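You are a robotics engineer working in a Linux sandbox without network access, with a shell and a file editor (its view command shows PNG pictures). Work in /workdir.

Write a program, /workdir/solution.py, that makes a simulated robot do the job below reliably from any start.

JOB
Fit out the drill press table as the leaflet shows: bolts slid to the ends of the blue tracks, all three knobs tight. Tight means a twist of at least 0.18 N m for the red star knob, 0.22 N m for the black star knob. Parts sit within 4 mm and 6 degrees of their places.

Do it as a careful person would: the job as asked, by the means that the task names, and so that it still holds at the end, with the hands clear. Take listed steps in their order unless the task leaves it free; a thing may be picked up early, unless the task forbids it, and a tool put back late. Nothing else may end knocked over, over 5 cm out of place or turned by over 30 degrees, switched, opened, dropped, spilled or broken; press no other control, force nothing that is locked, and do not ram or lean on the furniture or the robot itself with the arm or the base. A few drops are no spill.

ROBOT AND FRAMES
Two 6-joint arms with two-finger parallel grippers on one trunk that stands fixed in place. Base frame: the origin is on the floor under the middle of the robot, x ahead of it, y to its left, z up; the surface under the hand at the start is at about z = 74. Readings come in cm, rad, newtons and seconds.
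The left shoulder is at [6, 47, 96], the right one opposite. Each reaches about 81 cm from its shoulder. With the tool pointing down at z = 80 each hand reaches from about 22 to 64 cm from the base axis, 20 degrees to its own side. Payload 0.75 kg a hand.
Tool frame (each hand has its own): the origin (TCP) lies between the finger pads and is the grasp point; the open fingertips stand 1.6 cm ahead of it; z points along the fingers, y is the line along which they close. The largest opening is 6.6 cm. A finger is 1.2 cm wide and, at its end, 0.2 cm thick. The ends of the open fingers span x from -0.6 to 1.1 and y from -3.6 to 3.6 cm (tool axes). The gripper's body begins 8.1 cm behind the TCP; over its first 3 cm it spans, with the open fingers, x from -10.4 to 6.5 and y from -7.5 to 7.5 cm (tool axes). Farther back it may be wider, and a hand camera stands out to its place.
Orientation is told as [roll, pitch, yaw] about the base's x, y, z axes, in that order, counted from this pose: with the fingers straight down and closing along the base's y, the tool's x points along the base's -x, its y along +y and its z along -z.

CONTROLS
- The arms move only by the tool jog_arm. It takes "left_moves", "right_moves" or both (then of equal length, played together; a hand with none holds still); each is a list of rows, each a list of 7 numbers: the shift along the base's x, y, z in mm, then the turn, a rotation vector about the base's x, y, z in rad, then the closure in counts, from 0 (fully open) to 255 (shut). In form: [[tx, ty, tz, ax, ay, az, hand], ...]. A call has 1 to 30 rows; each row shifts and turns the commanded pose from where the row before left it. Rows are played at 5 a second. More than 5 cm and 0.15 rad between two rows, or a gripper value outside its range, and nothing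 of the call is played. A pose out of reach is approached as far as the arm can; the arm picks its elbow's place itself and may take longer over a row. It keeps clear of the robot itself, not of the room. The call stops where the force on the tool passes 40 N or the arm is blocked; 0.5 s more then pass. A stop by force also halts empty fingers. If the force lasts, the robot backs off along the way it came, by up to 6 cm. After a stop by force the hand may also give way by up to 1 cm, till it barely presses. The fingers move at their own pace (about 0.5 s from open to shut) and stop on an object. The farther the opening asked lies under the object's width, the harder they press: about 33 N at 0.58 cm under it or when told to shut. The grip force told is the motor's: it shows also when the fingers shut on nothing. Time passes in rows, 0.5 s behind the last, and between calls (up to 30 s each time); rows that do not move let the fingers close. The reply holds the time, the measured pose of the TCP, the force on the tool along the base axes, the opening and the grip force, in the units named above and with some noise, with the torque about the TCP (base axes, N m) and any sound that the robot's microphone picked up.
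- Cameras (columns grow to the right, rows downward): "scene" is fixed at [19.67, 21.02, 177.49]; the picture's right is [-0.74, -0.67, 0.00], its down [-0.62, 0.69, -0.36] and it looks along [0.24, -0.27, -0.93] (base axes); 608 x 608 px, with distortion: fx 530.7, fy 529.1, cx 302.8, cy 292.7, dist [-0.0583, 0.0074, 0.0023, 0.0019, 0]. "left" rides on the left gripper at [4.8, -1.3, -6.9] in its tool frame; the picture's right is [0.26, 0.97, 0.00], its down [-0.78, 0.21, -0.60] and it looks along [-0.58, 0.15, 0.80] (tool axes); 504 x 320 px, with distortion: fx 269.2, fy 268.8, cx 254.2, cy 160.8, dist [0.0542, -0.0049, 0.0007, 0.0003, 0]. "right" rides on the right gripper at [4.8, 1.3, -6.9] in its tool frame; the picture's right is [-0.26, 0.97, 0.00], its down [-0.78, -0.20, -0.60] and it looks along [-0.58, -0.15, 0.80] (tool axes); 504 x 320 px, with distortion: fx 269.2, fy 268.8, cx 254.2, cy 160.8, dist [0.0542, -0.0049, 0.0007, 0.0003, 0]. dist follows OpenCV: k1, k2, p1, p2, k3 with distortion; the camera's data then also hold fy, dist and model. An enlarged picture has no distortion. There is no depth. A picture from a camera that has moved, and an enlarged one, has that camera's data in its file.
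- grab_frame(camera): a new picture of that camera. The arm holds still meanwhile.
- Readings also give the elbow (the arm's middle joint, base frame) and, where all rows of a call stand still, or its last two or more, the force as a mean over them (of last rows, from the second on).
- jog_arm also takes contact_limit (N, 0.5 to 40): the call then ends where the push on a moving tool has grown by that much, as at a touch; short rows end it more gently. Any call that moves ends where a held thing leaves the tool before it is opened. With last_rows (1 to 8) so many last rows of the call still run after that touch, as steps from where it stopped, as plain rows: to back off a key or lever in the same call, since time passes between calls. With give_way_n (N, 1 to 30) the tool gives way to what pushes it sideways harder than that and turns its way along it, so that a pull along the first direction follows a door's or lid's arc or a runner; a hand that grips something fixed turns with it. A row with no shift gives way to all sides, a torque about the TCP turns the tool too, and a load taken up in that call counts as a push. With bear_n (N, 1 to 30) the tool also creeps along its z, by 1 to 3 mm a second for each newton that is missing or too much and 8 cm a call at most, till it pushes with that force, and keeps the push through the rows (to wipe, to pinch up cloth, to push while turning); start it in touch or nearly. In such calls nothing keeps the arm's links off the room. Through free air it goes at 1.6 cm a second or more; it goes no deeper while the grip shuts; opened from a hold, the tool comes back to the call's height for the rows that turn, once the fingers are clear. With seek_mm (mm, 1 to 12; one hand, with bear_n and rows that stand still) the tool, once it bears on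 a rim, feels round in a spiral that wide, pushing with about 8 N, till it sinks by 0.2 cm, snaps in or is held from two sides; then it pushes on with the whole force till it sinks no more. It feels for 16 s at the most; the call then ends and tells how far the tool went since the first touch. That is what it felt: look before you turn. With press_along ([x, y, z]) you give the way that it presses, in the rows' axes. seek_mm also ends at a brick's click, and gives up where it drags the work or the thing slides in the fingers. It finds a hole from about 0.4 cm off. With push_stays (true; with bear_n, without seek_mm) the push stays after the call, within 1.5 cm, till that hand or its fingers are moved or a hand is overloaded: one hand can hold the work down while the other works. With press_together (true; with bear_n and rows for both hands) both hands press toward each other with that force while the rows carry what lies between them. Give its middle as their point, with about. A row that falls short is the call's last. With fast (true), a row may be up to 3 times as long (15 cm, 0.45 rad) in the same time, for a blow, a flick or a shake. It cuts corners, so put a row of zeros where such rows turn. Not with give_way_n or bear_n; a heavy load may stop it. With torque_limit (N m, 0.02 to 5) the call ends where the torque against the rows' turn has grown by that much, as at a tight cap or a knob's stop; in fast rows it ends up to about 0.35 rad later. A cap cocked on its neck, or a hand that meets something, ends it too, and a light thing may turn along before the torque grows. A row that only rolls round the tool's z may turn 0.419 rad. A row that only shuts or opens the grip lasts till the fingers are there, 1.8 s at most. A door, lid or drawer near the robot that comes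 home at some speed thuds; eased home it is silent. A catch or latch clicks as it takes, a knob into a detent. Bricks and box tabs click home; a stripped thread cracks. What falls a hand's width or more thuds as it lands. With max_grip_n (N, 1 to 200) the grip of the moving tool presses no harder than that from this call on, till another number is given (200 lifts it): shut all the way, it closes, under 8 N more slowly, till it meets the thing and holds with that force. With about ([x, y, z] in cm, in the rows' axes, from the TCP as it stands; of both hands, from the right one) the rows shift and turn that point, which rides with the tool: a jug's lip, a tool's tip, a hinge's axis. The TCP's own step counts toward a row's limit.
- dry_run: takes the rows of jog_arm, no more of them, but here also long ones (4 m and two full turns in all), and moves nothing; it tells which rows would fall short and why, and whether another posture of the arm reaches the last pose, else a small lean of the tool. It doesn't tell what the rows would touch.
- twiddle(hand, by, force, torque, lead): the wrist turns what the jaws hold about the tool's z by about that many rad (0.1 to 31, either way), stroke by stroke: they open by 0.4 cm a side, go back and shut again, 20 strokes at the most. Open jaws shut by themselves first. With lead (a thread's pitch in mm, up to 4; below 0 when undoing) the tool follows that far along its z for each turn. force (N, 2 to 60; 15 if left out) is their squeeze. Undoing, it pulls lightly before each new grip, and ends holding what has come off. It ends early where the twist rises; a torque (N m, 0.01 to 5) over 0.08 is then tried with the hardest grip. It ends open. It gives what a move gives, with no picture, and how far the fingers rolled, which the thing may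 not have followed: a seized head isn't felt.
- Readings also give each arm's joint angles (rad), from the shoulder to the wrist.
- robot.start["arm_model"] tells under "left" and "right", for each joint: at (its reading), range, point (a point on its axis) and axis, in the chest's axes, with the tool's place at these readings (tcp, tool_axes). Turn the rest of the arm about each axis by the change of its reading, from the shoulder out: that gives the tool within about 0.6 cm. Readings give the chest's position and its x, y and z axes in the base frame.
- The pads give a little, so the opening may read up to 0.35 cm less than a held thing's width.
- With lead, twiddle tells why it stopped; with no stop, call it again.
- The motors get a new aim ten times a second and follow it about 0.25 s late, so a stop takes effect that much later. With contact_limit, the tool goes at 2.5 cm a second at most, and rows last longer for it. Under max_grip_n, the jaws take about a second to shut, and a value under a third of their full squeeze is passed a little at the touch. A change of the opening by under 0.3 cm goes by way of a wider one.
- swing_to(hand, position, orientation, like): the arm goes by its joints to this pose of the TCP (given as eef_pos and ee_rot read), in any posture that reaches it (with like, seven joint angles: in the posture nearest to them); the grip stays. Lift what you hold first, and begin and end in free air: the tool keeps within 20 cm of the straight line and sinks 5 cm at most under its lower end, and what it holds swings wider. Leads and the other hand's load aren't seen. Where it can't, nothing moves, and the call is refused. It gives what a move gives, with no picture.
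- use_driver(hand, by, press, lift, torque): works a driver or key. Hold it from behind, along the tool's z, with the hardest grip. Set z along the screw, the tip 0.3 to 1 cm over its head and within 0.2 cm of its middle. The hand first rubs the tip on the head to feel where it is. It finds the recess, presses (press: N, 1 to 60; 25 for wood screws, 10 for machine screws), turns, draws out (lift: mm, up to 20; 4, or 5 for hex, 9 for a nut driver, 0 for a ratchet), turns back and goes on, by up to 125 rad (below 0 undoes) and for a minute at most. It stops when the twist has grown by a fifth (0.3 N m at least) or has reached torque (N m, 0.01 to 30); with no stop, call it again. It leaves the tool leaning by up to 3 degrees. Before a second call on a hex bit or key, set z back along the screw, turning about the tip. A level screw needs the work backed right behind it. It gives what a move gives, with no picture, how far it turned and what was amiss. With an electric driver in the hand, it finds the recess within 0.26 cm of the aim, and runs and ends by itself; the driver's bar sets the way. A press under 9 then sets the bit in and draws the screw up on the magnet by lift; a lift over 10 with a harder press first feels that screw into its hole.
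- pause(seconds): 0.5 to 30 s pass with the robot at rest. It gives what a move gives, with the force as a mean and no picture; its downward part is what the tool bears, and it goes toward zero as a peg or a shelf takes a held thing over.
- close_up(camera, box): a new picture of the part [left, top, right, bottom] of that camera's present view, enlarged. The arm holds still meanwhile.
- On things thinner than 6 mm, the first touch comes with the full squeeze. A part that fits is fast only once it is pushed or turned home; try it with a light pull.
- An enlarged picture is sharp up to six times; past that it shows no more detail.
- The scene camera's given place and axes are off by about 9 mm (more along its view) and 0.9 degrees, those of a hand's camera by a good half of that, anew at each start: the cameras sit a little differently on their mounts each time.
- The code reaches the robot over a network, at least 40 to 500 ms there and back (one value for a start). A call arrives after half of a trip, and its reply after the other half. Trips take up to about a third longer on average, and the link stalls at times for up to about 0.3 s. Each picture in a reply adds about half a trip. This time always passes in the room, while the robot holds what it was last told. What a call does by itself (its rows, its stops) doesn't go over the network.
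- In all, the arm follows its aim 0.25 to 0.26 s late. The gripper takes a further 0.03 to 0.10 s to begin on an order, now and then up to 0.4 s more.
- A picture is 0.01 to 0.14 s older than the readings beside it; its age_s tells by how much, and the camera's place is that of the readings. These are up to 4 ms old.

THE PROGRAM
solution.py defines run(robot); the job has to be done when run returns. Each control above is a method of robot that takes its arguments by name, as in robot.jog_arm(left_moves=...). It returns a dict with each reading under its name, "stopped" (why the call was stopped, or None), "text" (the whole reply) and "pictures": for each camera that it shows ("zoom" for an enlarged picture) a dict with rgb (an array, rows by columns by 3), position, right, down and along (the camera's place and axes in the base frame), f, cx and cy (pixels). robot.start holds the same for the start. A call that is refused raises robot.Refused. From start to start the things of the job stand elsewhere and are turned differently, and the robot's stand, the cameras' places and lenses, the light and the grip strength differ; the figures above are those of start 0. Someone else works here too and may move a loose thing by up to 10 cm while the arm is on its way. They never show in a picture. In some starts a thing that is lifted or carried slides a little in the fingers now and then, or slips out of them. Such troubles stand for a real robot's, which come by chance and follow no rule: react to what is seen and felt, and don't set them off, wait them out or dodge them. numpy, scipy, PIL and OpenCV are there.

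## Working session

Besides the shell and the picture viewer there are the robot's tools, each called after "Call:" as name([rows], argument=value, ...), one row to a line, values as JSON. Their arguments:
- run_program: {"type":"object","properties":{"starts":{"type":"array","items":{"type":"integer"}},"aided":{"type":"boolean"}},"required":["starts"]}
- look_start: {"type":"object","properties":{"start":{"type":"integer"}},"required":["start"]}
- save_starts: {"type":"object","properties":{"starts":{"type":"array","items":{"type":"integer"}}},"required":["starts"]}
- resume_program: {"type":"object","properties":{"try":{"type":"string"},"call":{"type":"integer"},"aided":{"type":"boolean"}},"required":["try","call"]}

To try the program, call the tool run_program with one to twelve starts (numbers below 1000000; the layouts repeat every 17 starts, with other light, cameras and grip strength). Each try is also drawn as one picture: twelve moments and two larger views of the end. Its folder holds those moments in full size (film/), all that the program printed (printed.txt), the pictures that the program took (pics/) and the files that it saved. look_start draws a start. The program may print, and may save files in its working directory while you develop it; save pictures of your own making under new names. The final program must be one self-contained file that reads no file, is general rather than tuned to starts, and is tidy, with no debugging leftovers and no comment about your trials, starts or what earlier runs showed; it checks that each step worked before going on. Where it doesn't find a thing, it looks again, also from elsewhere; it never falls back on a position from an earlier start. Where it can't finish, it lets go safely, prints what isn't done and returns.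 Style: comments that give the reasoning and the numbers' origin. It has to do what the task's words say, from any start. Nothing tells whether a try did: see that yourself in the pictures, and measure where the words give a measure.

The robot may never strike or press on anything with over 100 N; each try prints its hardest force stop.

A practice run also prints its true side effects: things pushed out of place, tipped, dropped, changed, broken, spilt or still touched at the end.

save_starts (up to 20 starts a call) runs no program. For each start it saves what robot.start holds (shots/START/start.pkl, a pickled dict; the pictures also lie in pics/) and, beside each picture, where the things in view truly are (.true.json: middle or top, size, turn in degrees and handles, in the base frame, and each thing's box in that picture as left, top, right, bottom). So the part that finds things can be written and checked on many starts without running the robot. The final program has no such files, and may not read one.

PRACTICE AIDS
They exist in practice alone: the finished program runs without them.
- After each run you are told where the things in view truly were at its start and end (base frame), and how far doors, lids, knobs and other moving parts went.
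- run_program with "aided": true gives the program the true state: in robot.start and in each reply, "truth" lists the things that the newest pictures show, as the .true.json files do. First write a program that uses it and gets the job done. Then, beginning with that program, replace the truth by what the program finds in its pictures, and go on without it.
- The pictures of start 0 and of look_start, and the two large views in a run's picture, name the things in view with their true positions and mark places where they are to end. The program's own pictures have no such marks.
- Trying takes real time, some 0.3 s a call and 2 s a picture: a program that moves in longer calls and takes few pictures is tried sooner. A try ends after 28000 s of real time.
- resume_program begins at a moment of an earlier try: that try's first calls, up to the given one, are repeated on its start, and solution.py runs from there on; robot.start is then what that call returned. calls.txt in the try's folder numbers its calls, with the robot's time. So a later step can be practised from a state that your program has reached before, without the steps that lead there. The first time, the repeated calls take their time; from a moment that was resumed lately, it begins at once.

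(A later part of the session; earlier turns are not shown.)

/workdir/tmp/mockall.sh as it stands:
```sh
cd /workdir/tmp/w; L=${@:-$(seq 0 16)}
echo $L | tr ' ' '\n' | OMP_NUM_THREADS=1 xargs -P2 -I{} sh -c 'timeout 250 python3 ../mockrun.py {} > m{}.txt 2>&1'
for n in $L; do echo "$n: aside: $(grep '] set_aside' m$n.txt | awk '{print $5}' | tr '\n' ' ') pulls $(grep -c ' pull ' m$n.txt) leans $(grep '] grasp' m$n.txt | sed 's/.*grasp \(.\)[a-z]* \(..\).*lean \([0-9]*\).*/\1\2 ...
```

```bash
    def let_go(self, arm, seat, spread=SEATED):
        arm.relax()
        self.release(arm, seat, spread, min(arm.held.width + 1.6, OPENING))
        arm.follow(arm.line(shift(z=4) @ arm.pose()), 1.5)
        arm.grip(OPENING)

    def inspect(self, arm, part):
        """Measure where a part has come to lie, in a close-up with it just above the fingertips."""
        middle = apply(part.pose(), part.shape.high[2] / 2 * UP)
        x, _, z = apply(inv(arm.pose()), middle)
        far = max(z + 1.5, part.shape.radius + 4)
        arm.follow(arm.line(arm.drawn_in(arm.pose() @ shift(x + 0.36 * far - 2.3, 0, z - far))))
        picture = arm.picture(middle, 2 * part.shape.radius + 6)
        if part.parent:
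            self.spot(picture, part.supports()[-1], close=True)
        if not self.fit(picture, part, 0.5, np.outer((0, 1), [0.4, 0.4, 0.4, 0.1, 0.1, 0.1])):
            raise Lost(part)
E
cat > tmp/e3.py <<'E'
from ed import *
f='j_plan.py'
sub(f,'''PLATFORM = 16.0  # the front edge of the robot's own platform, as the scene camera shows it
''','')
sub(f,'''        lanes = apply(T, np.c_[np.concatenate(LANES), np.zeros(8)])
        cost += 0.5 * np.maximum(0, PLATFORM + 5 - lanes[:, 0].min() - shifts[..., 0])
''','')
sub(f,'''        self.plan_cost = best
''','')
f='k_job.py'
between(f,'        self.table = add(Part','        self.leaflet = add','''        self.table = add(Part, "table", TABLE, strip, (0, TRACK_MOUTH + strip / 2, 2.0), 1.55,
                         (0, 180))
        self.board = add(Thing, "hardware board", BOARD)
        self.fence = add(Part, "fence", FENCE, 4.0, (0, 0, 2.6), 1.6, (0, 180), detour=2.0)
        self.insert = add(Part, "insert", INSERT, 5.6, (0, 0, 1.1), 0.55, (0, 90, 180, 270))
        self.block = add(Part, "stop block", STOP_BLOCK, 3.6, (0, 0, 3.35), 2.5, (90, 270))
        # A knob is held in two opposite hollows, on the axis that the wrist turns about.
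        self.knobs = [add(Part, name, shape, width, (0, 0, 1.55), 0.75, range(0, 360, 60), side=0)
                      for name, shape, width in [("black knob", BLACK_KNOB, 3.55)] * 2
                      + [("red knob", RED_KNOB, 2.65)]]
        self.bolts = [add(Part, "bolt", BOLT, 0.79, (0, 0, 4.6), 3.6, around, opening=2.8,
                          detour=3.0) for _ in range(2)]
        # A washer overhangs its rib on two sides; there the fingers get past it.
        self.washers = [add(Part, "washer", WASHER, 2.4, (0, 0, WASHER_TOP / 2), -0.42,
                            (60, 90, 120, 240, 270, 300), side=0.5, opening=3.8, detour=3.0)
                        for _ in range(2)]
''')
sub(f,'''                      self.block, self.knobs[2]]
''','''                      self.block, self.knobs[2]]
        self.undone, self.missing = list(self.parts), []
''')
between(f,'            washer.seat = Seat','    # ---- getting ready','''            washer.seat = Seat(bolt, shift(z=fence_top), free)
            knob.seat = Seat(bolt, shift(z=fence_top + WASHER_TOP), free - WASHER_TOP, upright=True)
        depth = TABLE_TOP - POCKET_FLOOR
        self.insert.seat = Seat(table, shift(0, POCKET_Y, POCKET_FLOOR), depth, depth)
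        fence.seat = Seat(table, shift(0, FENCE_Y, TABLE_TOP), FENCE_TOP + free)
        # The block's legs meet the fence first, and its bore the stud 0.6 cm later.
        self.block.seat = Seat(fence, shift(STUD_X, 0, FENCE_TOP - BLOCK_ROOF), BLOCK_ROOF,
                               BLOCK_ROOF, trial=1.15)
        block_top = FENCE_TOP + BLOCK_TOP - BLOCK_ROOF
        self.knobs[2].seat = Seat(fence, shift(STUD_X, 0, block_top), STUD_TOP - block_top,
                                  upright=True)

''')
sub(f,'''                picture = self.visit(arm, thing)
''','''                self.hover(arm, thing)
                picture = arm.picture()
                self.spot(picture, thing)
''')
between(f,'        if norm(step_of(inv(places[0])','    def set_aside','''        if norm(step_of(inv(places[0]) @ table.pose())[:3]) < 1.5:
            poses = spread_over(arm.pose(), way[:last + 1])
            if arm.follow([arm.joints_for(T) for T in poses], 1.5):
                lag = (poses[-1] - arm.pose())[:3, 3]  # the table's drag holds the hand back
                arm.follow(arm.line(arm.drawn_in(shift(*lag[:2]) @ poses[-1])), 1.5, onward=True)
        T = table.pose()
        self.let_go(arm, Seat(None, level(*T[:2, 3], BENCH, yaw_of(T))), table.resting(0.7))
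        self.hover(arm, table)
        self.spot(arm.picture(), table)

''')
sub(f,'''        self.spot(self.close_look(arm, part), part)
''','''        self.inspect(arm, part)
''')
src=open('src/k_job.py').read()
open('src/k_job.py','w').write(src[:src.index('    # ---- the steps')]+'''    # ---- the steps

    def feed(self, bolt):
        """Bring a bolt's head into the mouth of its track, and slide it on.

        The head has only 1 mm of play up and down. But its nose fits 3.5 mm deep
        between the lips. So it comes down through them at a slant, which leaves
        3 mm of play, lands on the channel's floor, and goes on from that height.
        """
        arm, seat = self.bring(bolt), bolt.entrance
        facing = self.aim(arm, seat, 0)

        def goal(forward, up):
            return seat.pose(0, forward, up) @ facing @ inv(bolt.local())

        mouth = seat.pose(y=HEAD_LENGTH / 2 + 1.5)[:3, 3]
        self.travel(arm, arm.drawn_in(goal(next(
            (y for y in (-0.7, 2, 4, 6) if arm.sees(goal(y, 4), mouth)), 9), 4)))
        self.watch(arm, seat)
        slant = 0.6
        back = UP - slant * self.table.pose()[:3, 1]
        for landing in (0.68, 0.68, 0.55, 0.85, 0.68):  # the nose is at the mouth at 0.3
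            arm.settle(goal(landing - 1.3 * slant, 1.2), bolt.local()[:3, 3], 0.1, back=back)
            self.watch(arm, seat, 8)
            arm.glide(goal(landing, -0.1), bolt.local()[:3, 3], 0.3, back)
            arm.follow(arm.line(goal(1.9, -0.2), pitch=0.5), 0.5, onward=True)
            self.watch(arm, seat, 8)
            if seat.miss(bolt)[1] > 1.0 and seat.miss(bolt)[2] < 0.3:  # on the lips it is 0.7 up
                return self.slide(arm, goal(1.9, 0))
            arm.follow(arm.line(arm.drawn_in(goal(-0.5, seat.miss(bolt)[2]))), 1.0)
        raise Failed("the bolt does not go into its track")

    def slide(self, arm, start):
        """Slide the held bolt towards the end of its track, as far as this grip reaches."""
        bolt, along = arm.held, self.table.pose()[:3, 1]
        # Aiming 0.7 cm too far presses it home with 4 N, less than slides the table.
        left = 0.7 - apply(inv(bolt.seat.pose()) @ start, bolt.local()[:3, 3])[1]
        poses = spread_over(start, np.outer(np.linspace(0, left, int(left) + 2), along))
        poses = poses[:max(1, np.cumprod(np.isfinite(arm.chain.strain(poses, -0.4))).sum())]
        arm.follow([arm.joints_for(T) for T in poses], 1.0, onward=True)
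        short = min(bolt.seat.miss(bolt)[1], 0)
        self.let_go(arm, Seat(self.table, bolt.seat.local @ shift(y=short)),
                    SEATED * (0.5, 3, 1, 3, 3, 3))
        self.inspect(arm, bolt)

    def fit_bolt(self, bolt):
        if not bolt.engaged():
            self.feed(bolt)
        for _ in range(3):
            if not bolt.engaged() or bolt.seated():
                return
            way = spread_over(bolt.pose(), np.outer(
                np.linspace(0, -bolt.seat.miss(bolt)[1], 8), self.table.pose()[:3, 1]))
            worst = np.maximum.accumulate(self.holding(bolt, way), 1)
            arm = self.fetch(bolt, way, worst - 0.5 * np.arange(8)[:, None])[0]
            self.slide(arm, shift(z=0.05) @ arm.pose())

    def fit_plain(self, part):
        if part.parent in self.arms or not part.seated():
            arm = self.bring(part)
            self.lower(arm, part.seat)
            self.let_go(arm, part.seat)
            self.inspect(arm, part)

    @staticmethod
    def stroke(arm):
        """Turn the held knob on, to the wrist's end or till it resists. True once it is tight."""
        goal = arm.joints_for(shift(z=-0.1) @ arm.pose())  # it sinks by the thread's pitch
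        goal[5] = WRIST
        for _ in range(4):
            if arm.q[5] > WRIST or arm.follow([goal], torque_limit=0.12) and arm.twist() < 0.15:
                break
            # The twist then grows by 1 N m to the radian, and reads up to 0.05 N m off.
            twists = [0.0, 0.0]
            while (arm.q[5] < WRIST + 0.3 and len(twists) < 40
                   and (len(twists) < 7 or max(twists[-2:]) > 0.12)):
                arm.roll(0.04 if twists[-1] < 0.28 else 0.02)
                twists.append(arm.twist())
                if np.mean(twists[-3:]) > TIGHT:
                    return True
        return False

    def regrip(self, arm):
        """Let the knob stand on its thread, turn the wrist back, and take it again."""
        knob, seat = arm.held, arm.held.seat
        height = np.clip(seat.miss(knob)[2], 0, seat.entry)
        self.release(arm, Seat(seat.host, seat.local @ shift(z=height)),
                     SEATED * (1, 1, 5, 2, 2, 3), OPENING)
        arm.roll(-np.round((arm.q[5] + WRIST) / knob.shape.period) * knob.shape.period)
        picture = arm.picture()
        self.spot(picture, self.table)
        if not self.fit(picture, knob, 0.45, np.outer((0, 1), [0.3, 0.3, 0.3, 0.05, 0.05, 0.2])):
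            raise Lost(knob)
        knob.grip = min(np.flatnonzero(~knob.leaning), key=lambda grip: norm(
            arm.miss(knob.pose() @ knob.grips[grip], knob.pad())[3:]))
        # Gripping it a little towards the track's end keeps the bolt there.
        short = seat.on_table()[1, 3] - (inv(self.table.pose()) @ knob.pose())[1, 3]
        goal = (shift(*np.clip(short, 0, 0.15) * self.table.pose()[:3, 1])
                @ knob.pose() @ knob.grips[knob.grip])
        miss = arm.miss(goal, knob.pad())
        if norm(miss[:2]) > 0.12 or abs(miss[2]) > 0.2 or abs(miss[5]) > 0.15:
            arm.settle(goal, knob.pad(), (0.1, 0.1, 0.2), 3)
        if not self.shut(arm, knob):
            raise Lost(knob)

    def fit_knob(self, knob):
        if knob.engaged():
            here = knob.pose()[None]
            arm = self.fetch(knob, here, self.holding(knob, here, upright=True))[0]
        else:
            arm = self.bring(knob)
            self.lower(arm, knob.seat)
        for _ in range(20):  # twice as many strokes as the thread is long
            if self.stroke(arm):
                break
            self.regrip(arm)
        else:
            raise Failed(f"the {knob.name} does not get tight")
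        self.let_go(arm, knob.seat, SEATED * (1, 1, 1, 1, 1, 20))
        self.inspect(arm, knob)

    def fit_part(self, part):
        (self.fit_bolt if part.entrance else
         self.fit_knob if part.seat.upright else self.fit_plain)(part)
        if not part.seated():
            raise Failed(f"the {part.name} does not sit in its place")
        self.undone.remove(part)

    # ---- when a step fails

    def relocate(self, thing):
        """Find a thing again: where it was thought to be, in its seat, or anywhere."""
        before = thing.pose()
        if not (thing.known and self.recognise(thing)):
            handled = isinstance(thing, Part) and thing.origin and thing.seat
            if handled:
                thing.put(thing.seat.local, thing.resting(0.15), thing.seat.host)
            if not (handled and self.recognise(thing)):
                self.find([thing])
        if norm((thing.pose() - before)[:3, 3]) < 0.7:
            thing.least -= 0.08  # it was there all along, and merely shows badly

    def recover(self, afresh):
        """Get the hands out of the way, and find again whatever is not where it was.

        A part stays in the hand for one more try, unless that is to begin afresh.
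        """
        for arm in self.arms:
            part = arm.held
            if part and (part is self.table or part.engaged()):
                host = part.seat and part.seat.host
                self.let_go(arm, Seat(host, inv(host.pose()) @ part.pose() if host
                                      else part.pose()), part.resting(0.3))
            elif not part:
                arm.grip(OPENING)
        while self.missing:
            self.relocate(self.missing[-1])
            self.missing.pop()
        for arm in self.arms:
            if arm.held and afresh:
                self.set_aside(arm.held, *self.detours(arm.held, np.zeros((1, 3))))

    def attempt(self, step, *details):
        """Do a step, and try again after up to seven failures."""
        for failures in range(8):
            try:
                if failures:
                    self.recover(afresh=failures % 3 == 0)
                return step(*details)
            except Failed as trouble:
                if isinstance(trouble, Lost) and trouble.thing not in self.missing:
                    self.missing.append(trouble.thing)
                if failures == 7:
                    raise
                print(f"Trying again: {trouble}.")

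    def do(self):
        self.attempt(self.survey)
        self.attempt(self.place_table)
        for part in self.parts:
            self.attempt(self.fit_part, part)

    def withdraw(self):
        """Set down whatever a hand still holds, and fold both arms."""
        self.missing = []
        with contextlib.suppress(Failed, self.robot.Refused):
            self.recover(afresh=True)
        for arm in self.arms:
            with contextlib.suppress(Failed, self.robot.Refused):
                self.park(arm)


def run(robot):
    job = Job(robot)
    try:
        job.do()
    except (Failed, robot.Refused) as trouble:
        print(f"Giving up: {trouble}.")
    job.withdraw()
    print("Not done: " + ", ".join(part.name for part in job.undone) if job.undone
          else "All parts are in place and the knobs are tight.")
''')
sub(f,"TIGHT = 0.4  # N m","TIGHT = 0.4  # N m as read: the task's 0.22, the wrist's friction of up to 0.1, and some to spare")
f='dev.py'
sub(f,"; trace(Job, 'visit')","; trace(Job, 'recognise', lambda j, r, t: '%s %s' % (t.name, r))")
sub(f,"trace(Job, 'recover', before=lambda j, t: repr(t))","trace(Job, 'recover', before=lambda j, afresh: '%s missing %s' % (afresh, [t.name for t in j.missing])); trace(Job, 'relocate', lambda j, r, t: versus(j, t))")
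sub(f,"'%s %s cost %.1f' % (r[0][-1], [t.name for t in r[1]], j.plan_cost)","'%s %s' % (r[0][-1], [t.name for t in r[1]])")
sub(f,"lambda j, r, arm, part, grip: ","lambda j, r, arm, part: ")
sub(f,"arm.miss(part.pose() @ grip, part.pad)[:3]","arm.miss(part.pose() @ part.grips[part.grip], part.pad())[:3]")
sub(f,"arm.held.middle) - arm.held.pad,","arm.held.middle) - arm.held.pad(),")
sub(f,"lambda j, r, arm, part, seat: '%s %s %s' % (r, seat.miss(part)[:3], versus(j, part)))","lambda j, r, arm, part: '%s %s %s' % (part.seated(), part.seat.miss(part)[:3], versus(j, part)))")
sub(f,"def guarded(main):",'''trace(Job, 'regrip', lambda j, r, arm: '%s off %s %s' % (arm.held.seat.miss(arm.held)[:3], apply(arm.held.local(), arm.held.middle) - arm.held.pad(), versus(j, arm.held).split('|')[-1]))
_roll = Arm.roll
def roll(arm, by, *a):
    r = _roll(arm, by, *a)
    if by > 0: say('  tighten q6 %.3f tw %.2f gap %.2f' % (arm.q[5], arm.twist(), arm.gap))
    return r
Arm.roll = roll
_print = print
def print(*a, **k):
    _print(*a, **k)
    if str(a[0]).startswith(('Trying', 'Giving')) and not os.environ.get('MOCK'): say('!!', *a, '<%s>' % ', '.join(Dev.seen[-5:]))
def guarded(main):''')
E
PYTHONPATH=tmp python3 tmp/e3.py && ./build.sh dev && sed -i 's/def grip(a,gap,force=200)/def grip(a,gap)/; s/if gap==0 else gap,force)/if gap==0 else gap)/' tmp/mockrun.py && cd tmp/w && timeout 250 python3 ../mockrun.py 1 2>&1 | cut -c1-190 | tail -120
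```

```text
[10 t18] calibrate True [0. 0. 0.] <>
[15 t23] calibrate True [0. 0. 0.] <>
[30 t49] survey tab 0.0/0 har 0.0/0 fen 0.0/0 ins 0.0/0 sto 0.0/0 bla 0.0/0 bla 0.0/0 red 0.0/0 leaf True off [0 0 0 0 0 0] [0 0 0 0 0 0] <>
[30 t49] route [ -6. -12.   0.] [] <>
[41 t73] grasp left table True gap 5.43 lean 0 miss [ 0.03 -0.01  0.01] <>
[51 t88] pull tab 13.5/-0 har 0.0/0 fen 0.0/0 ins 0.0/0 sto 0.0/0 bla 0.0/0 bla 0.0/0 red 0.0/0 leaf True off [0 0 0 0 0 0] [0 0 0 0 0 0] <>
[51 t88] route [0. 0. 0.] [] <>
[63 t114] grasp right bolt True gap 0.79 lean 18 miss [0.   0.   0.04] <>
[67 t121] watch miss [0.09 6.24 3.52] [ 0. -0.  0.] hand [-0.01 -0.   -0.03] F [0 0 0]  true-bel [-18.52  33.19  -4.69] y-77 tilt 0 <>
[70 t128] watch miss [-0.06 -0.01  1.19] [-0.  0.  0.] hand [-0.01 -0.   -0.03] F [0 0 0]  true-bel [-18.38  39.42  -2.36] y-77 tilt 0 <>
[73 t132] watch miss [-0.03  2.01 -0.35] [ 0. -0. -0.] hand [-0.01 -0.   -0.03] F [0 0 0]  true-bel [-18.4   37.41  -0.82] y-77 tilt 0 <>
[80 t144] inspect True [0. 0. 0.] bolt bel [9.5  6.24 4.28] y180 t0.0 | true-bel [-18.43  22.17  -1.08] y-77 tilt 0 <>
[89 t162] grasp right bolt True gap 0.79 lean 36 miss [-0.01  0.01  0.02] <>
[93 t169] watch miss [0.08 9.18 3.56] [ 0. -0.  0.] hand [-0.01  0.   -0.03] F [0 0 0]  true-bel [ 0.49 30.25 -4.73] y-77 tilt 0 <>
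[96 t176] watch miss [-0.05 -0.09  1.37] [-0.  0.  0.] hand [-0.01  0.   -0.03] F [0 0 0]  true-bel [ 0.61 39.49 -2.54] y-77 tilt 0 <>
[99 t181] watch miss [-0.05  2.01 -0.32] [0. 0. 0.] hand [-0.01  0.   -0.03] F [0 0 0]  true-bel [ 0.61 37.41 -0.86] y-77 tilt 0 <>
[106 t191] inspect False [ 0.   -5.69  0.  ] bolt bel [-9.5   0.55  4.28] y180 t0.0 | true-bel [ 0.57 27.86 -1.08] y-77 tilt 0 <>
[115 t206] grasp right bolt True gap 0.79 lean 10 miss [0.   0.01 0.01] <>
[122 t216] inspect True [0. 0. 0.] bolt bel [-9.5   6.24  4.28] y180 t0.0 | true-bel [ 0.57 22.17 -1.08] y-77 tilt 0 <>
[133 t241] grasp left insert True gap 5.60 lean 0 miss [ 0.01  0.   -0.01] <>
[137 t246] watch miss [ 0.12 -0.13  5.  ] [-0. -0.  0.] hand [-0.01 -0.    0.01] F [0 0 0]  true-bel [ -4.48 -17.98  -6.  ] y28 tilt 0 <>
[140 t252] watch miss [ 0.03 -0.05  1.99] [-0. -0. -0.] hand [-0.01 -0.    0.01] F [0 0 0]  true-bel [ -4.4  -18.05  -2.99] y28 tilt 0 <>
[142 t255] watch miss [ 0.05 -0.04  0.83] [ 0. -0. -0.] hand [-0.01 -0.    0.01] F [0 0 0]  true-bel [ -4.41 -18.06  -1.83] y28 tilt 0 <>
[148 t262] inspect True [0. 0. 0.] insert bel [ 0.  -1.2  1.7] y-90 t0.0 | true-bel [ -4.37 -18.1   -1.  ] y28 tilt 0 <>
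[157 t280] grasp left fence True gap 4.00 lean 25 miss [ 0.   -0.02  0.01] <>
[161 t288] watch miss [ 0.05 -0.07  8.23] [-0. -0.  0.] hand [ 0.01 -0.   -0.01] F [0 0 0]  true-bel [ 11.53 -31.94 -10.63] y105 tilt 0 <>
[164 t293] watch miss [ 0.01 -0.04  5.26] [-0. -0.  0.] hand [ 0.01 -0.   -0.01] F [0 0 0]  true-bel [ 11.57 -31.96  -7.66] y105 tilt 0 <>
[166 t296] watch miss [-0.02 -0.03  4.15] [ 0. -0. -0.] hand [ 0.01 -0.   -0.01] F [0 0 0]  true-bel [ 11.6  -31.95  -6.55] y105 tilt 0 <>
[168 t299] watch miss [ 0.18 -0.27 -0.99] [-1. -1.  0.] hand [ 0.01 -0.   -0.01] F [0 0 0]  true-bel [ 11.42 -31.75  -1.41] y105 tilt 0 <>
[174 t308] inspect True [0. 0. 0.] fence bel [0.   6.24 5.2 ] y0 t0.0 | true-bel [ 11.57 -31.99  -2.4 ] y105 tilt 0 <>
[186 t334] grasp right washer True gap 2.40 lean 0 miss [0.01 0.   0.04] <>
[190 t340] watch miss [-0.04 -0.15  4.6 ] [-0.  0. -0.] hand [-0.01  0.   -0.04] F [0 0 0]  true-bel [-20.79  31.75  -8.42] y-2 tilt 0 <>
[193 t346] watch miss [-0.03 -0.11  1.63] [-0.  0. -0.] hand [-0.01  0.   -0.04] F [0 0 0]  true-bel [-20.78  31.79  -5.46] y-2 tilt 0 <>
[195 t348] watch miss [-0.03 -0.06  0.49] [ 0. -1.  0.] hand [-0.01  0.   -0.04] F [0 0 0]  true-bel [-20.79  31.85  -4.31] y-2 tilt 0 <>
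[201 t356] inspect True [0. 0. 0.] washer bel [9.5  6.24 6.12] y135 t0.0 | true-bel [-20.75  31.91  -3.83] y-2 tilt 0 <>
[210 t372] grasp right washer True gap 2.40 lean 0 miss [0.04 0.   0.09] <>
[214 t377] watch miss [-0.06 -0.14  4.62] [-0.  0.  0.] hand [-0.04  0.   -0.09] F [0 0 0]  true-bel [-1.81 31.77 -8.44] y-2 tilt 0 <>
[217 t382] watch miss [-0.08 -0.07  1.63] [-0. -0. -0.] hand [-0.04  0.   -0.09] F [0 0 0]  true-bel [-1.83 31.83 -5.46] y-2 tilt 0 <>
[219 t385] watch miss [-0.05 -0.09  0.45] [-0. -0.  0.] hand [-0.04  0.   -0.09] F [0 0 0]  true-bel [-1.8  31.82 -4.28] y-2 tilt 0 <>
[225 t393] inspect True [0. 0. 0.] washer bel [-9.5   6.24  6.12] y150 t0.0 | true-bel [-1.75 31.91 -3.83] y-2 tilt 0 <>
[234 t408] grasp right black knob True gap 3.55 lean 0 miss [0.01 0.01 0.02] <>
[238 t412] watch miss [-0.08 -0.17  4.37] [-0.  0.  0.] hand [-0.01  0.   -0.02] F [0 0 0]  true-bel [  0.71  22.21 -10.62] y-21 tilt 0 <>
[241 t417] watch miss [ 0.01 -0.12  1.34] [-0. -0.  0.] hand [-0.01  0.   -0.02] F [0 0 0]  true-bel [ 0.8  22.25 -7.59] y-21 tilt 0 <>
[243 t420] watch miss [-0.05 -0.04  0.5 ] [ 0. -0. -0.] hand [-0.01  0.   -0.02] F [0 0 0]  true-bel [ 0.73 22.33 -6.75] y-21 tilt 0 <>
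[248 t432] regrip [ 0.01 -0.01  0.39] off [ 0.1   0.   -0.02]  true-bel [ 0.79 22.37 -6.64] y-3 tilt 0 <>
[254 t448] regrip [-0.01  0.01  0.32] off [ 0.06  0.   -0.02]  true-bel [ 0.78 22.38 -6.57] y-3 tilt 0 <>
[260 t465] regrip [-0.02  0.02  0.25] off [ 0.03  0.   -0.02]  true-bel [ 0.76 22.4  -6.5 ] y-3 tilt 0 <>
[266 t481] regrip [-0.04  0.04  0.18] off [-0.01  0.   -0.02]  true-bel [ 0.75 22.42 -6.43] y-3 tilt 0 <>
[273 t500] regrip [-0.01  0.01  0.1 ] off [ 0.02  0.   -0.05]  true-bel [ 0.78 22.38 -6.35] y-3 tilt 0 <>
[279 t517] regrip [-0.02  0.03  0.03] off [-0.01  0.   -0.05]  true-bel [ 0.76 22.4  -6.28] y-3 tilt 0 <>
[286 t536] regrip [-0.01  0.01 -0.  ] off [ 0.02  0.   -0.02]  true-bel [ 0.77 22.39 -6.25] y-3 tilt 0 <>
[292 t553] regrip [-0.03  0.03  0.  ] off [-0.02  0.   -0.09]  true-bel [ 0.76 22.4  -6.25] y-3 tilt 0 <>
[295 t563]   tighten q6 2.660 tw 0.50 gap 3.55
[296 t565]   tighten q6 2.680 tw 0.50 gap 3.55
[297 t566]   tighten q6 2.700 tw 0.50 gap 3.55
[303 t573] inspect True [0. 0. 0.] black knob bel [9.5  6.24 7.35] y38 t0.0 | true-bel [ 0.79 22.37 -6.25] y1 tilt 0 <>
[312 t591] grasp right black knob True gap 3.55 lean 0 miss [0.02 0.02 0.01] <>
[316 t596] watch miss [-0.03 -0.15  4.36] [-0.  0. -0.] hand [-0.02  0.   -0.01] F [0 0 0]  true-bel [ 11.46  22.44 -10.61] y-3 tilt 0 <>
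[319 t601] watch miss [-0.01 -0.13  1.38] [-0.  0.  0.] hand [-0.02  0.   -0.01] F [0 0 0]  true-bel [11.48 22.46 -7.63] y-3 tilt 0 <>
[321 t604] watch miss [-0.06 -0.08  0.51] [-0. -0.  0.] hand [-0.02  0.   -0.01] F [0 0 0]  true-bel [11.42 22.51 -6.76] y-3 tilt 0 <>
[326 t617] regrip [ 0.03 -0.06  0.3 ] off [ 0.16  0.   -0.01]  true-bel [11.52 22.53 -6.55] y-26 tilt 0 <>
[333 t636] regrip [-0.01  0.02  0.17] off [ 0.02  0.   -0.04]  true-bel [11.48 22.61 -6.42] y-26 tilt 0 <>
[339 t652] regrip [-0.    0.01  0.04] off [ 0.05  0.   -0.04]  true-bel [11.49 22.59 -6.29] y-26 tilt 0 <>
[345 t669] regrip [ 0.   -0.01  0.  ] off [ 0.08  0.   -0.13]  true-bel [11.5  22.57 -6.25] y-26 tilt 0 <>
[352 t688] regrip [ 0. -0.  0.] off [0.01 0.   0.  ]  true-bel [11.49 22.58 -6.25] y-26 tilt 0 <>
[358 t705] regrip [ 0.01 -0.02  0.  ] off [ 0.04  0.   -0.13]  true-bel [11.5  22.56 -6.25] y-26 tilt 0 <>
[365 t724] regrip [-0.02  0.04  0.  ] off [-0.  0.  0.]  true-bel [11.48 22.62 -6.25] y-26 tilt 0 <>
[371 t740] regrip [-0.01  0.02 -0.  ] off [ 0.03  0.   -0.13]  true-bel [11.48 22.6  -6.25] y-26 tilt 0 <>
[374 t751]   tighten q6 2.660 tw 0.50 gap 3.55
[375 t752]   tighten q6 2.680 tw 0.50 gap 3.55
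[376 t754]   tighten q6 2.700 tw 0.50 gap 3.55
[382 t761] inspect True [0. 0. 0.] black knob bel [-9.5   6.24  7.35] y19 t0.0 | true-bel [11.49 22.58 -6.25] y-22 tilt 0 <>
[394 t785] grasp left stop block True gap 3.60 lean 18 miss [-0.   -0.01  0.02] <>
[399 t797] watch miss [ 0.04 -0.05  6.28] [-0. -0. -0.] hand [ 0.   -0.   -0.03] F [0 0 0]  true-bel [ -6.78 -34.45  -9.66] y-21 tilt 0 <>
[402 t803] watch miss [-0.07 -0.05  3.3 ] [-0. -0.  0.] hand [ 0.   -0.   -0.03] F [0 0 0]  true-bel [ -6.67 -34.44  -6.68] y-21 tilt 0 <>
[404 t806] watch miss [0.04 0.   1.44] [ 1. -1. -0.] hand [ 0.   -0.   -0.03] F [0 0 0]  true-bel [ -6.76 -34.46  -4.82] y-21 tilt 0 <>
[406 t808] watch miss [ 0.01 -0.05  0.09] [-0.  0.  0.] hand [ 0.   -0.   -0.03] F [0 0 0]  true-bel [ -6.75 -34.44  -3.47] y-21 tilt 0 <>
[412 t815] inspect True [0. 0. 0.] stop block bel [2.5  6.24 5.28] y-180 t0.0 | true-bel [ -6.74 -34.48  -3.38] y-21 tilt 0 <>
[424 t841] grasp right red knob True gap 2.65 lean 0 miss [-0.01 -0.01 -0.01] <>
[428 t847] watch miss [0.11 0.12 4.44] [ 0. -0. -0.] hand [0.01 0.   0.01] F [0 0 0]  true-bel [-27.49  34.32 -11.62] y-15 tilt 0 <>
[431 t853] watch miss [0.01 0.1  1.46] [ 0. -0. -0.] hand [0.01 0.   0.01] F [0 0 0]  true-bel [-27.4   34.33  -8.64] y-15 tilt 0 <>
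[433 t855] watch miss [0.01 0.07 0.64] [-0.  0.  0.] hand [0.01 0.   0.01] F [0 0 0]  true-bel [-27.41  34.36  -7.82] y-15 tilt 0 <>
[438 t867] regrip [-0.04  0.06  0.48] off [0.1  0.   0.01]  true-bel [-27.35  34.37  -7.67] y11 tilt 0 <>
[444 t884] regrip [-0.03  0.04  0.41] off [0.06 0.   0.01]  true-bel [-27.36  34.39  -7.59] y11 tilt 0 <>
[450 t900] regrip [-0.01  0.02  0.33] off [0.02 0.   0.01]  true-bel [-27.38  34.41  -7.51] y11 tilt 0 <>
[456 t917] regrip [-0.    0.    0.26] off [-0.02  0.    0.01]  true-bel [-27.39  34.43  -7.44] y11 tilt 0 <>
[463 t936] regrip [-0.01  0.01  0.18] off [-0.03  0.    0.02]  true-bel [-27.38  34.42  -7.36] y11 tilt 0 <>
[469 t953] regrip [-0.01  0.01  0.11] off [-0.04  0.    0.02]  true-bel [-27.38  34.42  -7.29] y11 tilt 0 <>
[476 t972] regrip [-0.02  0.03  0.03] off [-0.    0.   -0.02]  true-bel [-27.37  34.4   -7.21] y11 tilt 0 <>
[482 t988] regrip [-0.    0.01 -0.  ] off [-0.04  0.   -0.07]  true-bel [-27.39  34.42  -7.18] y11 tilt 0 <>
[485 t999]   tighten q6 2.660 tw 0.50 gap 2.65
[486 t1000]   tighten q6 2.680 tw 0.50 gap 2.65
[487 t1002]   tighten q6 2.700 tw 0.50 gap 2.65
[493 t1009] inspect True [0. 0. 0.] red knob bel [2.5  6.24 8.28] y-90 t0.0 | true-bel [-27.39  34.43  -7.18] y15 tilt 0 <>
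[493 t1009] recover True missing []
All parts are in place and the knobs are tight.
end; pictures 100 cpu 47 real 48
```

```bash
cd /workdir; sed -i "s/grep 'Failed\\\\|Error'/grep 'Giving\\\\|Error'/" tmp/mockall.sh; cat tmp/mockall.sh | tail -1 | cut -c200-; (bash tmp/mockall.sh > tmp/mockall.txt 2>&1 &)
```

```text
ean \([0-9]*\).*/\1\2\3/' | tr '\n' ' ') $(grep 'Giving\|Error' m$n.txt | tail -1) $(tail -1 m$n.txt | cut -d' ' -f1,2)"; done
```

Call:
run_program(starts=[23,25,28,30,3,4], aided=true)

```text
start 23: the program ran to its end; ended at 2584 s after 1143 calls; force stops 1, the hardest at 40 N; side effects: none; picture: runs/016_start23/film.png
truly, at the start (base frame, cm): drill press table middle [48.7, 13.2, 75.2], turned -171.0 degrees; square insert middle [26.5, 24.0, 74.7], turned 61.0 degrees; cherry fence middle [46.7, 32.4, 76.8], turned -174.0 degrees; stop block middle [40.2, 47.8, 75.9], turned 146.0 degrees; track bolt middle [56.6, -3.9, 77.2], turned -118.0 degrees; wide washer middle [52.0, -12.7, 76.3], turned -118.0 degrees; track bolt middle [54.3, -8.3, 77.2], turned -118.0 degrees; wide washer middle [49.7, -17.2, 76.3], turned -118.0 degrees; red star knob middle [26.7, -13.4, 75.1], turned 18.0 degrees; black star knob middle [31.8, -20.8, 75.1], turned -21.0 degrees; black star knob middle [46.4, -30.4, 75.1], turned -98.0 degrees; hardware board middle [53.2, -10.5, 75.1], turned -118.0 degrees
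truly, at the end (base frame, cm): drill press table middle [33.9, 7.7, 75.2], turned -166.0 degrees; square insert middle [33.6, 8.8, 75.7], turned 14.0 degrees; cherry fence middle [35.4, 1.6, 79.2], turned -165.0 degrees; stop block middle [40.2, 47.8, 75.9], turned 146.0 degrees; track bolt middle [44.6, 4.1, 78.3], turned 19.0 degrees; wide washer middle [44.6, 4.1, 80.1], turned -64.0 degrees; track bolt middle [26.2, -0.8, 78.3], turned 14.0 degrees; wide washer middle [26.2, -0.7, 80.1], turned -39.0 degrees; red star knob middle [26.7, -13.4, 75.1], turned 18.0 degrees; black star knob middle [46.0, 4.3, 81.8], turned -73.0 degrees; black star knob middle [46.4, -30.4, 75.1], turned -98.0 degrees; maple tool handle middle [44.5, -76.2, 80.5], turned -90.0 degrees; ebony tool handle middle [44.5, -81.8, 80.5], turned -90.0 degrees; drying board middle [44.5, -79.0, 74.8], turned -90.0 degrees; padauk tool handle middle [44.5, -87.4, 80.5], turned -90.0 degrees
Trying again: the black knob is not where it was.
Trying again: the black knob is not to be seen.
Trying again: the black knob is not to be seen.
Trying again: the black knob is not to be seen.
Trying again: the black knob is not to be seen.
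Trying again: the black knob is not to be seen.
Trying again: the black knob is not to be seen.
Giving up: the black knob is not to be seen.
Not done: black knob, black knob, stop block, red knob
end; pictures 516 cpu 758 real 2499

start 25: the program ran to its end; ended at 3698 s after 1266 calls; force stops 26, the hardest at 40 N; side effects: none; picture: runs/016_start25/film.png
truly, at the start (base frame, cm): drill press table middle [44.1, 12.9, 75.2], turned 121.0 degrees; square insert middle [36.0, 35.0, 74.7], turned 175.0 degrees; cherry fence middle [55.5, 36.7, 76.8], turned -3.0 degrees; stop block middle [48.1, 53.7, 75.9], turned -165.0 degrees; track bolt middle [57.4, -8.8, 77.2], turned -92.0 degrees; wide washer middle [57.0, -18.8, 76.3], turned -92.0 degrees; track bolt middle [57.2, -13.8, 77.2], turned -92.0 degrees; wide washer middle [56.8, -23.8, 76.3], turned -92.0 degrees; red star knob middle [49.5, -37.3, 75.1], turned 137.0 degrees; black star knob middle [39.0, -14.8, 75.1], turned -146.0 degrees; black star knob middle [47.4, -23.3, 75.1], turned 49.0 degrees; hardware board middle [57.1, -16.3, 75.1], turned -92.0 degrees; fence leaflet middle [74.3, 2.5, 87.3], turned -84.0 degrees
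truly, at the end (base frame, cm): drill press table middle [40.7, 9.6, 75.2], turned 161.0 degrees; square insert middle [41.0, 10.7, 75.7], turned 161.0 degrees; cherry fence middle [38.7, 3.8, 79.2], turned 161.0 degrees; stop block middle [48.1, 53.7, 75.9], turned -165.0 degrees; wide washer middle [29.7, 6.9, 80.1], turned -171.0 degrees; wide washer middle [47.6, 0.6, 80.1], turned -34.0 degrees; red star knob middle [49.5, -37.3, 75.1], turned 137.0 degrees; black star knob middle [29.7, 6.8, 82.0], turned -156.0 degrees; black star knob middle [47.6, 0.6, 81.3], turned 71.0 degrees; hardware board middle [56.9, -16.3, 75.1], turned -92.0 degrees; maple tool handle middle [49.5, -81.2, 80.5], turned -90.0 degrees; ebony tool handle middle [49.5, -86.8, 80.5], turned -90.0 degrees; drying board middle [49.5, -84.0, 74.8], turned -90.0 degrees; padauk tool handle middle [49.5, -92.4, 80.5], turned -90.0 degrees; fence leaflet middle [74.3, 2.5, 87.3], turned -84.0 degrees
Trying again: the bolt does not go into its track.
Trying again: the bolt does not go into its track.
Trying again: the bolt does not go into its track.
Trying again: the washer does not sit in its place.
Trying again: the black knob is not where it was.
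Trying again: the table is not where it was.
Trying again: the black knob does not get tight.
Trying again: the black knob does not get tight.
Trying again: the black knob does not get tight.
KeyboardInterrupt('watchdog') at run:2262 run:2106 do:2091 attempt:2079 fit_part:2033 fit_knob:2026 regrip:1999 roll:2242 roll:1051 play:965 <genexpr>:965 send:949 call:2133
end; pictures 236 cpu 512 real 3601

start 28: the program ran to its end; ended at 1099 s after 459 calls; force stops 2, the hardest at 45 N; side effects: none; picture: runs/016_start28/film.png
truly, at the start (base frame, cm): drill press table middle [47.6, 1.9, 75.2], turned -166.0 degrees; square insert middle [38.9, 35.0, 74.7], turned 10.0 degrees; cherry fence middle [51.6, 22.6, 76.8], turned -162.0 degrees; stop block middle [57.4, 33.2, 75.9], turned 73.0 degrees; track bolt middle [47.5, -25.1, 77.2], turned -88.0 degrees; wide washer middle [47.9, -35.1, 76.3], turned -88.0 degrees; track bolt middle [47.7, -30.1, 77.2], turned -88.0 degrees; wide washer middle [48.1, -40.1, 76.3], turned -88.0 degrees; red star knob middle [61.9, -18.9, 75.1], turned -167.0 degrees; black star knob middle [30.4, -36.3, 75.1], turned 97.0 degrees; black star knob middle [38.1, -38.0, 75.1], turned 53.0 degrees; hardware board middle [47.8, -32.6, 75.1], turned -88.0 degrees
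truly, at the end (base frame, cm): drill press table middle [44.0, -17.8, 75.2], turned -143.0 degrees; square insert middle [43.2, -16.9, 75.7], turned -53.0 degrees; cherry fence middle [47.8, -22.7, 79.2], turned -143.0 degrees; stop block middle [57.4, 33.2, 75.9], turned 73.0 degrees; track bolt middle [55.3, -17.0, 78.3], turned 36.0 degrees; wide washer middle [53.8, -39.5, 76.3], turned -89.0 degrees; track bolt middle [34.1, -20.5, 78.3], turned 33.0 degrees; wide washer middle [53.7, -44.5, 76.3], turned -86.0 degrees; red star knob middle [61.9, -18.9, 75.1], turned -167.0 degrees; black star knob middle [30.4, -36.3, 75.1], turned 97.0 degrees; black star knob middle [38.1, -38.0, 75.1], turned 53.0 degrees; oak tool handle middle [49.5, -85.6, 80.5], turned -90.0 degrees; maple tool handle middle [49.5, -91.2, 80.5], turned -90.0 degrees
Trying again: the table is not where it was.
Trying again: the washer is not where it was.
Trying again: the washer is not where it was.
Trying again: the washer is not where it was.
Trying again: the washer is not where it was.
Trying again: the washer is not where it was.
Trying again: the washer is not where it was.
Trying again: the washer is not where it was.
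Giving up: the washer is not where it was.
Not done: washer, washer, black knob, black knob, stop block, red knob
end; pictures 121 cpu 211 real 1030

start 30: the program ran to its end; ended at 326 s after 122 calls; force stops 0; side effects: none; picture: runs/016_start30/film.png
truly, at the start (base frame, cm): drill press table middle [48.1, 8.1, 75.2], turned 79.0 degrees; square insert middle [61.4, 31.3, 74.7], turned 7.0 degrees; cherry fence middle [47.9, 42.3, 76.8], turned -96.0 degrees; stop block middle [39.2, 39.7, 75.9], turned 155.0 degrees; track bolt middle [58.2, -16.2, 77.2], turned -102.0 degrees; wide washer middle [56.1, -26.0, 76.3], turned -102.0 degrees; track bolt middle [57.1, -21.1, 77.2], turned -102.0 degrees; wide washer middle [55.0, -30.9, 76.3], turned -102.0 degrees; red star knob middle [35.3, -20.0, 75.1], turned 20.0 degrees; black star knob middle [44.9, -29.6, 75.1], turned 30.0 degrees; black star knob middle [38.9, -43.0, 75.1], turned -178.0 degrees; hardware board middle [56.6, -23.6, 75.1], turned -102.0 degrees
truly, at the end (base frame, cm): drill press table middle [54.0, 4.6, 75.2], turned 78.0 degrees; square insert middle [61.4, 31.3, 74.7], turned 7.0 degrees; cherry fence middle [47.9, 42.3, 76.8], turned -96.0 degrees; stop block middle [39.2, 39.7, 75.9], turned 155.0 degrees; track bolt middle [58.2, -16.2, 77.2], turned -102.0 degrees; wide washer middle [56.1, -26.0, 76.3], turned -102.0 degrees; track bolt middle [57.1, -21.1, 77.2], turned -102.0 degrees; wide washer middle [55.0, -30.9, 76.3], turned -102.0 degrees; red star knob middle [46.6, -36.3, 75.1], turned 19.0 degrees; black star knob middle [44.9, -29.6, 75.1], turned 30.0 degrees; black star knob middle [38.9, -43.0, 75.1], turned -178.0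 degrees; oak tool handle middle [54.5, -80.6, 80.5], turned -90.0 degrees; maple tool handle middle [54.5, -86.2, 80.5], turned -90.0 degrees
Trying again: the table is not where it was.
Trying again: there is no place for the table where the hands reach all its seats.
Trying again: there is no place for the table where the hands reach all its seats.
Trying again: there is no place for the table where the hands reach all its seats.
Trying again: there is no place for the table where the hands reach all its seats.
Trying again: there is no place for the table where the hands reach all its seats.
Trying again: there is no place for the table where the hands reach all its seats.
Giving up: there is no place for the table where the hands reach all its seats.
Not done: bolt, bolt, insert, fence, washer, washer, black knob, black knob, stop block, red knob
end; pictures 45 cpu 135 real 541

start 3: the program ran to its end; ended at 785 s after 317 calls; force stops 0; side effects: none; picture: runs/016_start3/film.png
truly, at the start (base frame, cm): drill press table middle [47.8, 10.3, 75.2], turned -109.0 degrees; square insert middle [36.5, 49.5, 74.7], turned 48.0 degrees; cherry fence middle [54.6, 34.8, 76.8], turned -165.0 degrees; stop block middle [51.7, 47.0, 75.9], turned 110.0 degrees; track bolt middle [52.5, -10.5, 77.2], turned -90.0 degrees; wide washer middle [52.5, -20.5, 76.3], turned -90.0 degrees; track bolt middle [52.5, -15.5, 77.2], turned -90.0 degrees; wide washer middle [52.5, -25.5, 76.3], turned -90.0 degrees; red star knob middle [43.5, -28.8, 75.1], turned -26.0 degrees; black star knob middle [69.5, -23.9, 75.1], turned 111.0 degrees; black star knob middle [31.0, -17.9, 75.1], turned -41.0 degrees; hardware board middle [52.5, -18.0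, 75.1], turned -90.0 degrees
truly, at the end (base frame, cm): drill press table middle [38.9, 0.5, 75.2], turned -115.0 degrees; square insert middle [36.5, 49.5, 74.7], turned 48.0 degrees; cherry fence middle [57.3, 40.7, 76.8], turned -161.0 degrees; stop block middle [51.7, 47.0, 75.9], turned 110.0 degrees; track bolt middle [41.3, 9.9, 78.3], turned -114.0 degrees; wide washer middle [52.5, -20.5, 76.3], turned -90.0 degrees; track bolt middle [52.5, -15.5, 77.2], turned -90.0 degrees; wide washer middle [52.5, -25.5, 76.3], turned -90.0 degrees; red star knob middle [43.5, -28.8, 75.1], turned -26.0 degrees; black star knob middle [69.5, -23.9, 75.1], turned 111.0 degrees; black star knob middle [31.0, -17.9, 75.1], turned -41.0 degrees; oak tool handle middle [49.5, -75.6, 80.5], turned -90.0 degrees; maple tool handle middle [49.5, -81.2, 80.5], turned -90.0 degrees; ebony tool handle middle [49.5, -86.8, 80.5], turned -90.0 degrees; drying board middle [49.5, -84.0, 74.8], turned -90.0 degrees; padauk tool handle middle [49.5, -92.4, 80.5], turned -90.0 degrees
Trying again: the fence is not where it was.
Trying again: the bolt is not where it was.
Trying again: the bolt is not where it was.
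Trying again: the bolt is not where it was.
Trying again: the bolt is not where it was.
Trying again: the bolt is not where it was.
Trying again: the bolt is not where it was.
Trying again: the bolt is not where it was.
Giving up: the bolt is not where it was.
Not done: bolt, bolt, insert, fence, washer, washer, black knob, black knob, stop block, red knob
end; pictures 108 cpu 223 real 899

start 4: the program ran to its end; ended at 3193 s after 1116 calls; force stops 0; side effects: dt knob0 is still touched; picture: runs/016_start4/film.png
truly, at the start (base frame, cm): drill press table middle [53.7, 12.9, 75.2], turned 100.0 degrees; square insert middle [39.7, 46.7, 74.7], turned -169.0 degrees; cherry fence middle [47.3, 33.9, 76.8], turned -7.0 degrees; stop block middle [56.1, 52.3, 75.9], turned -62.0 degrees; track bolt middle [51.0, -9.2, 77.2], turned -94.0 degrees; wide washer middle [50.3, -19.1, 76.3], turned -94.0 degrees; track bolt middle [50.6, -14.1, 77.2], turned -94.0 degrees; wide washer middle [49.9, -24.1, 76.3], turned -94.0 degrees; red star knob middle [62.1, -23.9, 75.1], turned 44.0 degrees; black star knob middle [31.5, -23.2, 75.1], turned -90.0 degrees; black star knob middle [35.7, -32.1, 75.1], turned 33.0 degrees; hardware board middle [50.4, -16.6, 75.1], turned -94.0 degrees
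truly, at the end (base frame, cm): drill press table middle [38.9, 20.3, 75.2], turned 170.0 degrees; square insert middle [39.1, 21.5, 75.7], turned 170.0 degrees; cherry fence middle [38.0, 14.1, 79.2], turned 170.0 degrees; stop block middle [56.1, 52.3, 75.9], turned -62.0 degrees; wide washer middle [28.8, 15.7, 80.1], turned 74.0 degrees; track bolt middle [47.4, 12.5, 78.3], turned -10.0 degrees; wide washer middle [47.4, 12.5, 80.1], turned 58.0 degrees; red star knob middle [62.1, -23.9, 75.1], turned 44.0 degrees; black star knob middle [29.0, 15.7, 82.0], turned -20.0 degrees; black star knob middle [35.7, -32.1, 75.1], turned 33.0 degrees; maple tool handle middle [49.5, -81.2, 80.5], turned -90.0 degrees; hardware board middle [50.4, -16.6, 75.1], turned -94.0 degrees; ebony tool handle middle [49.5, -86.8, 80.5], turned -90.0 degrees; drying board middle [49.5, -84.0, 74.8], turned -90.0 degrees; padauk tool handle middle [49.5, -92.4, 80.5], turned -90.0 degrees
Trying again: the insert is not where it was.
Trying again: the fence does not sit in its place.
Trying again: the black knob is not where it was.
Trying again: the table is not where it was.
Trying again: the black knob does not get tight.
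Trying again: the black knob does not get tight.
Trying again: the black knob does not get tight.
KeyboardInterrupt('watchdog') at run:2262 run:2106 do:2091 attempt:2079 fit_part:2033 fit_knob:2026 regrip:1997 release:1623 grip:1064 play:965 <genexpr>:965 send:949 call:2133
end; pictures 249 cpu 550 real 3601
```

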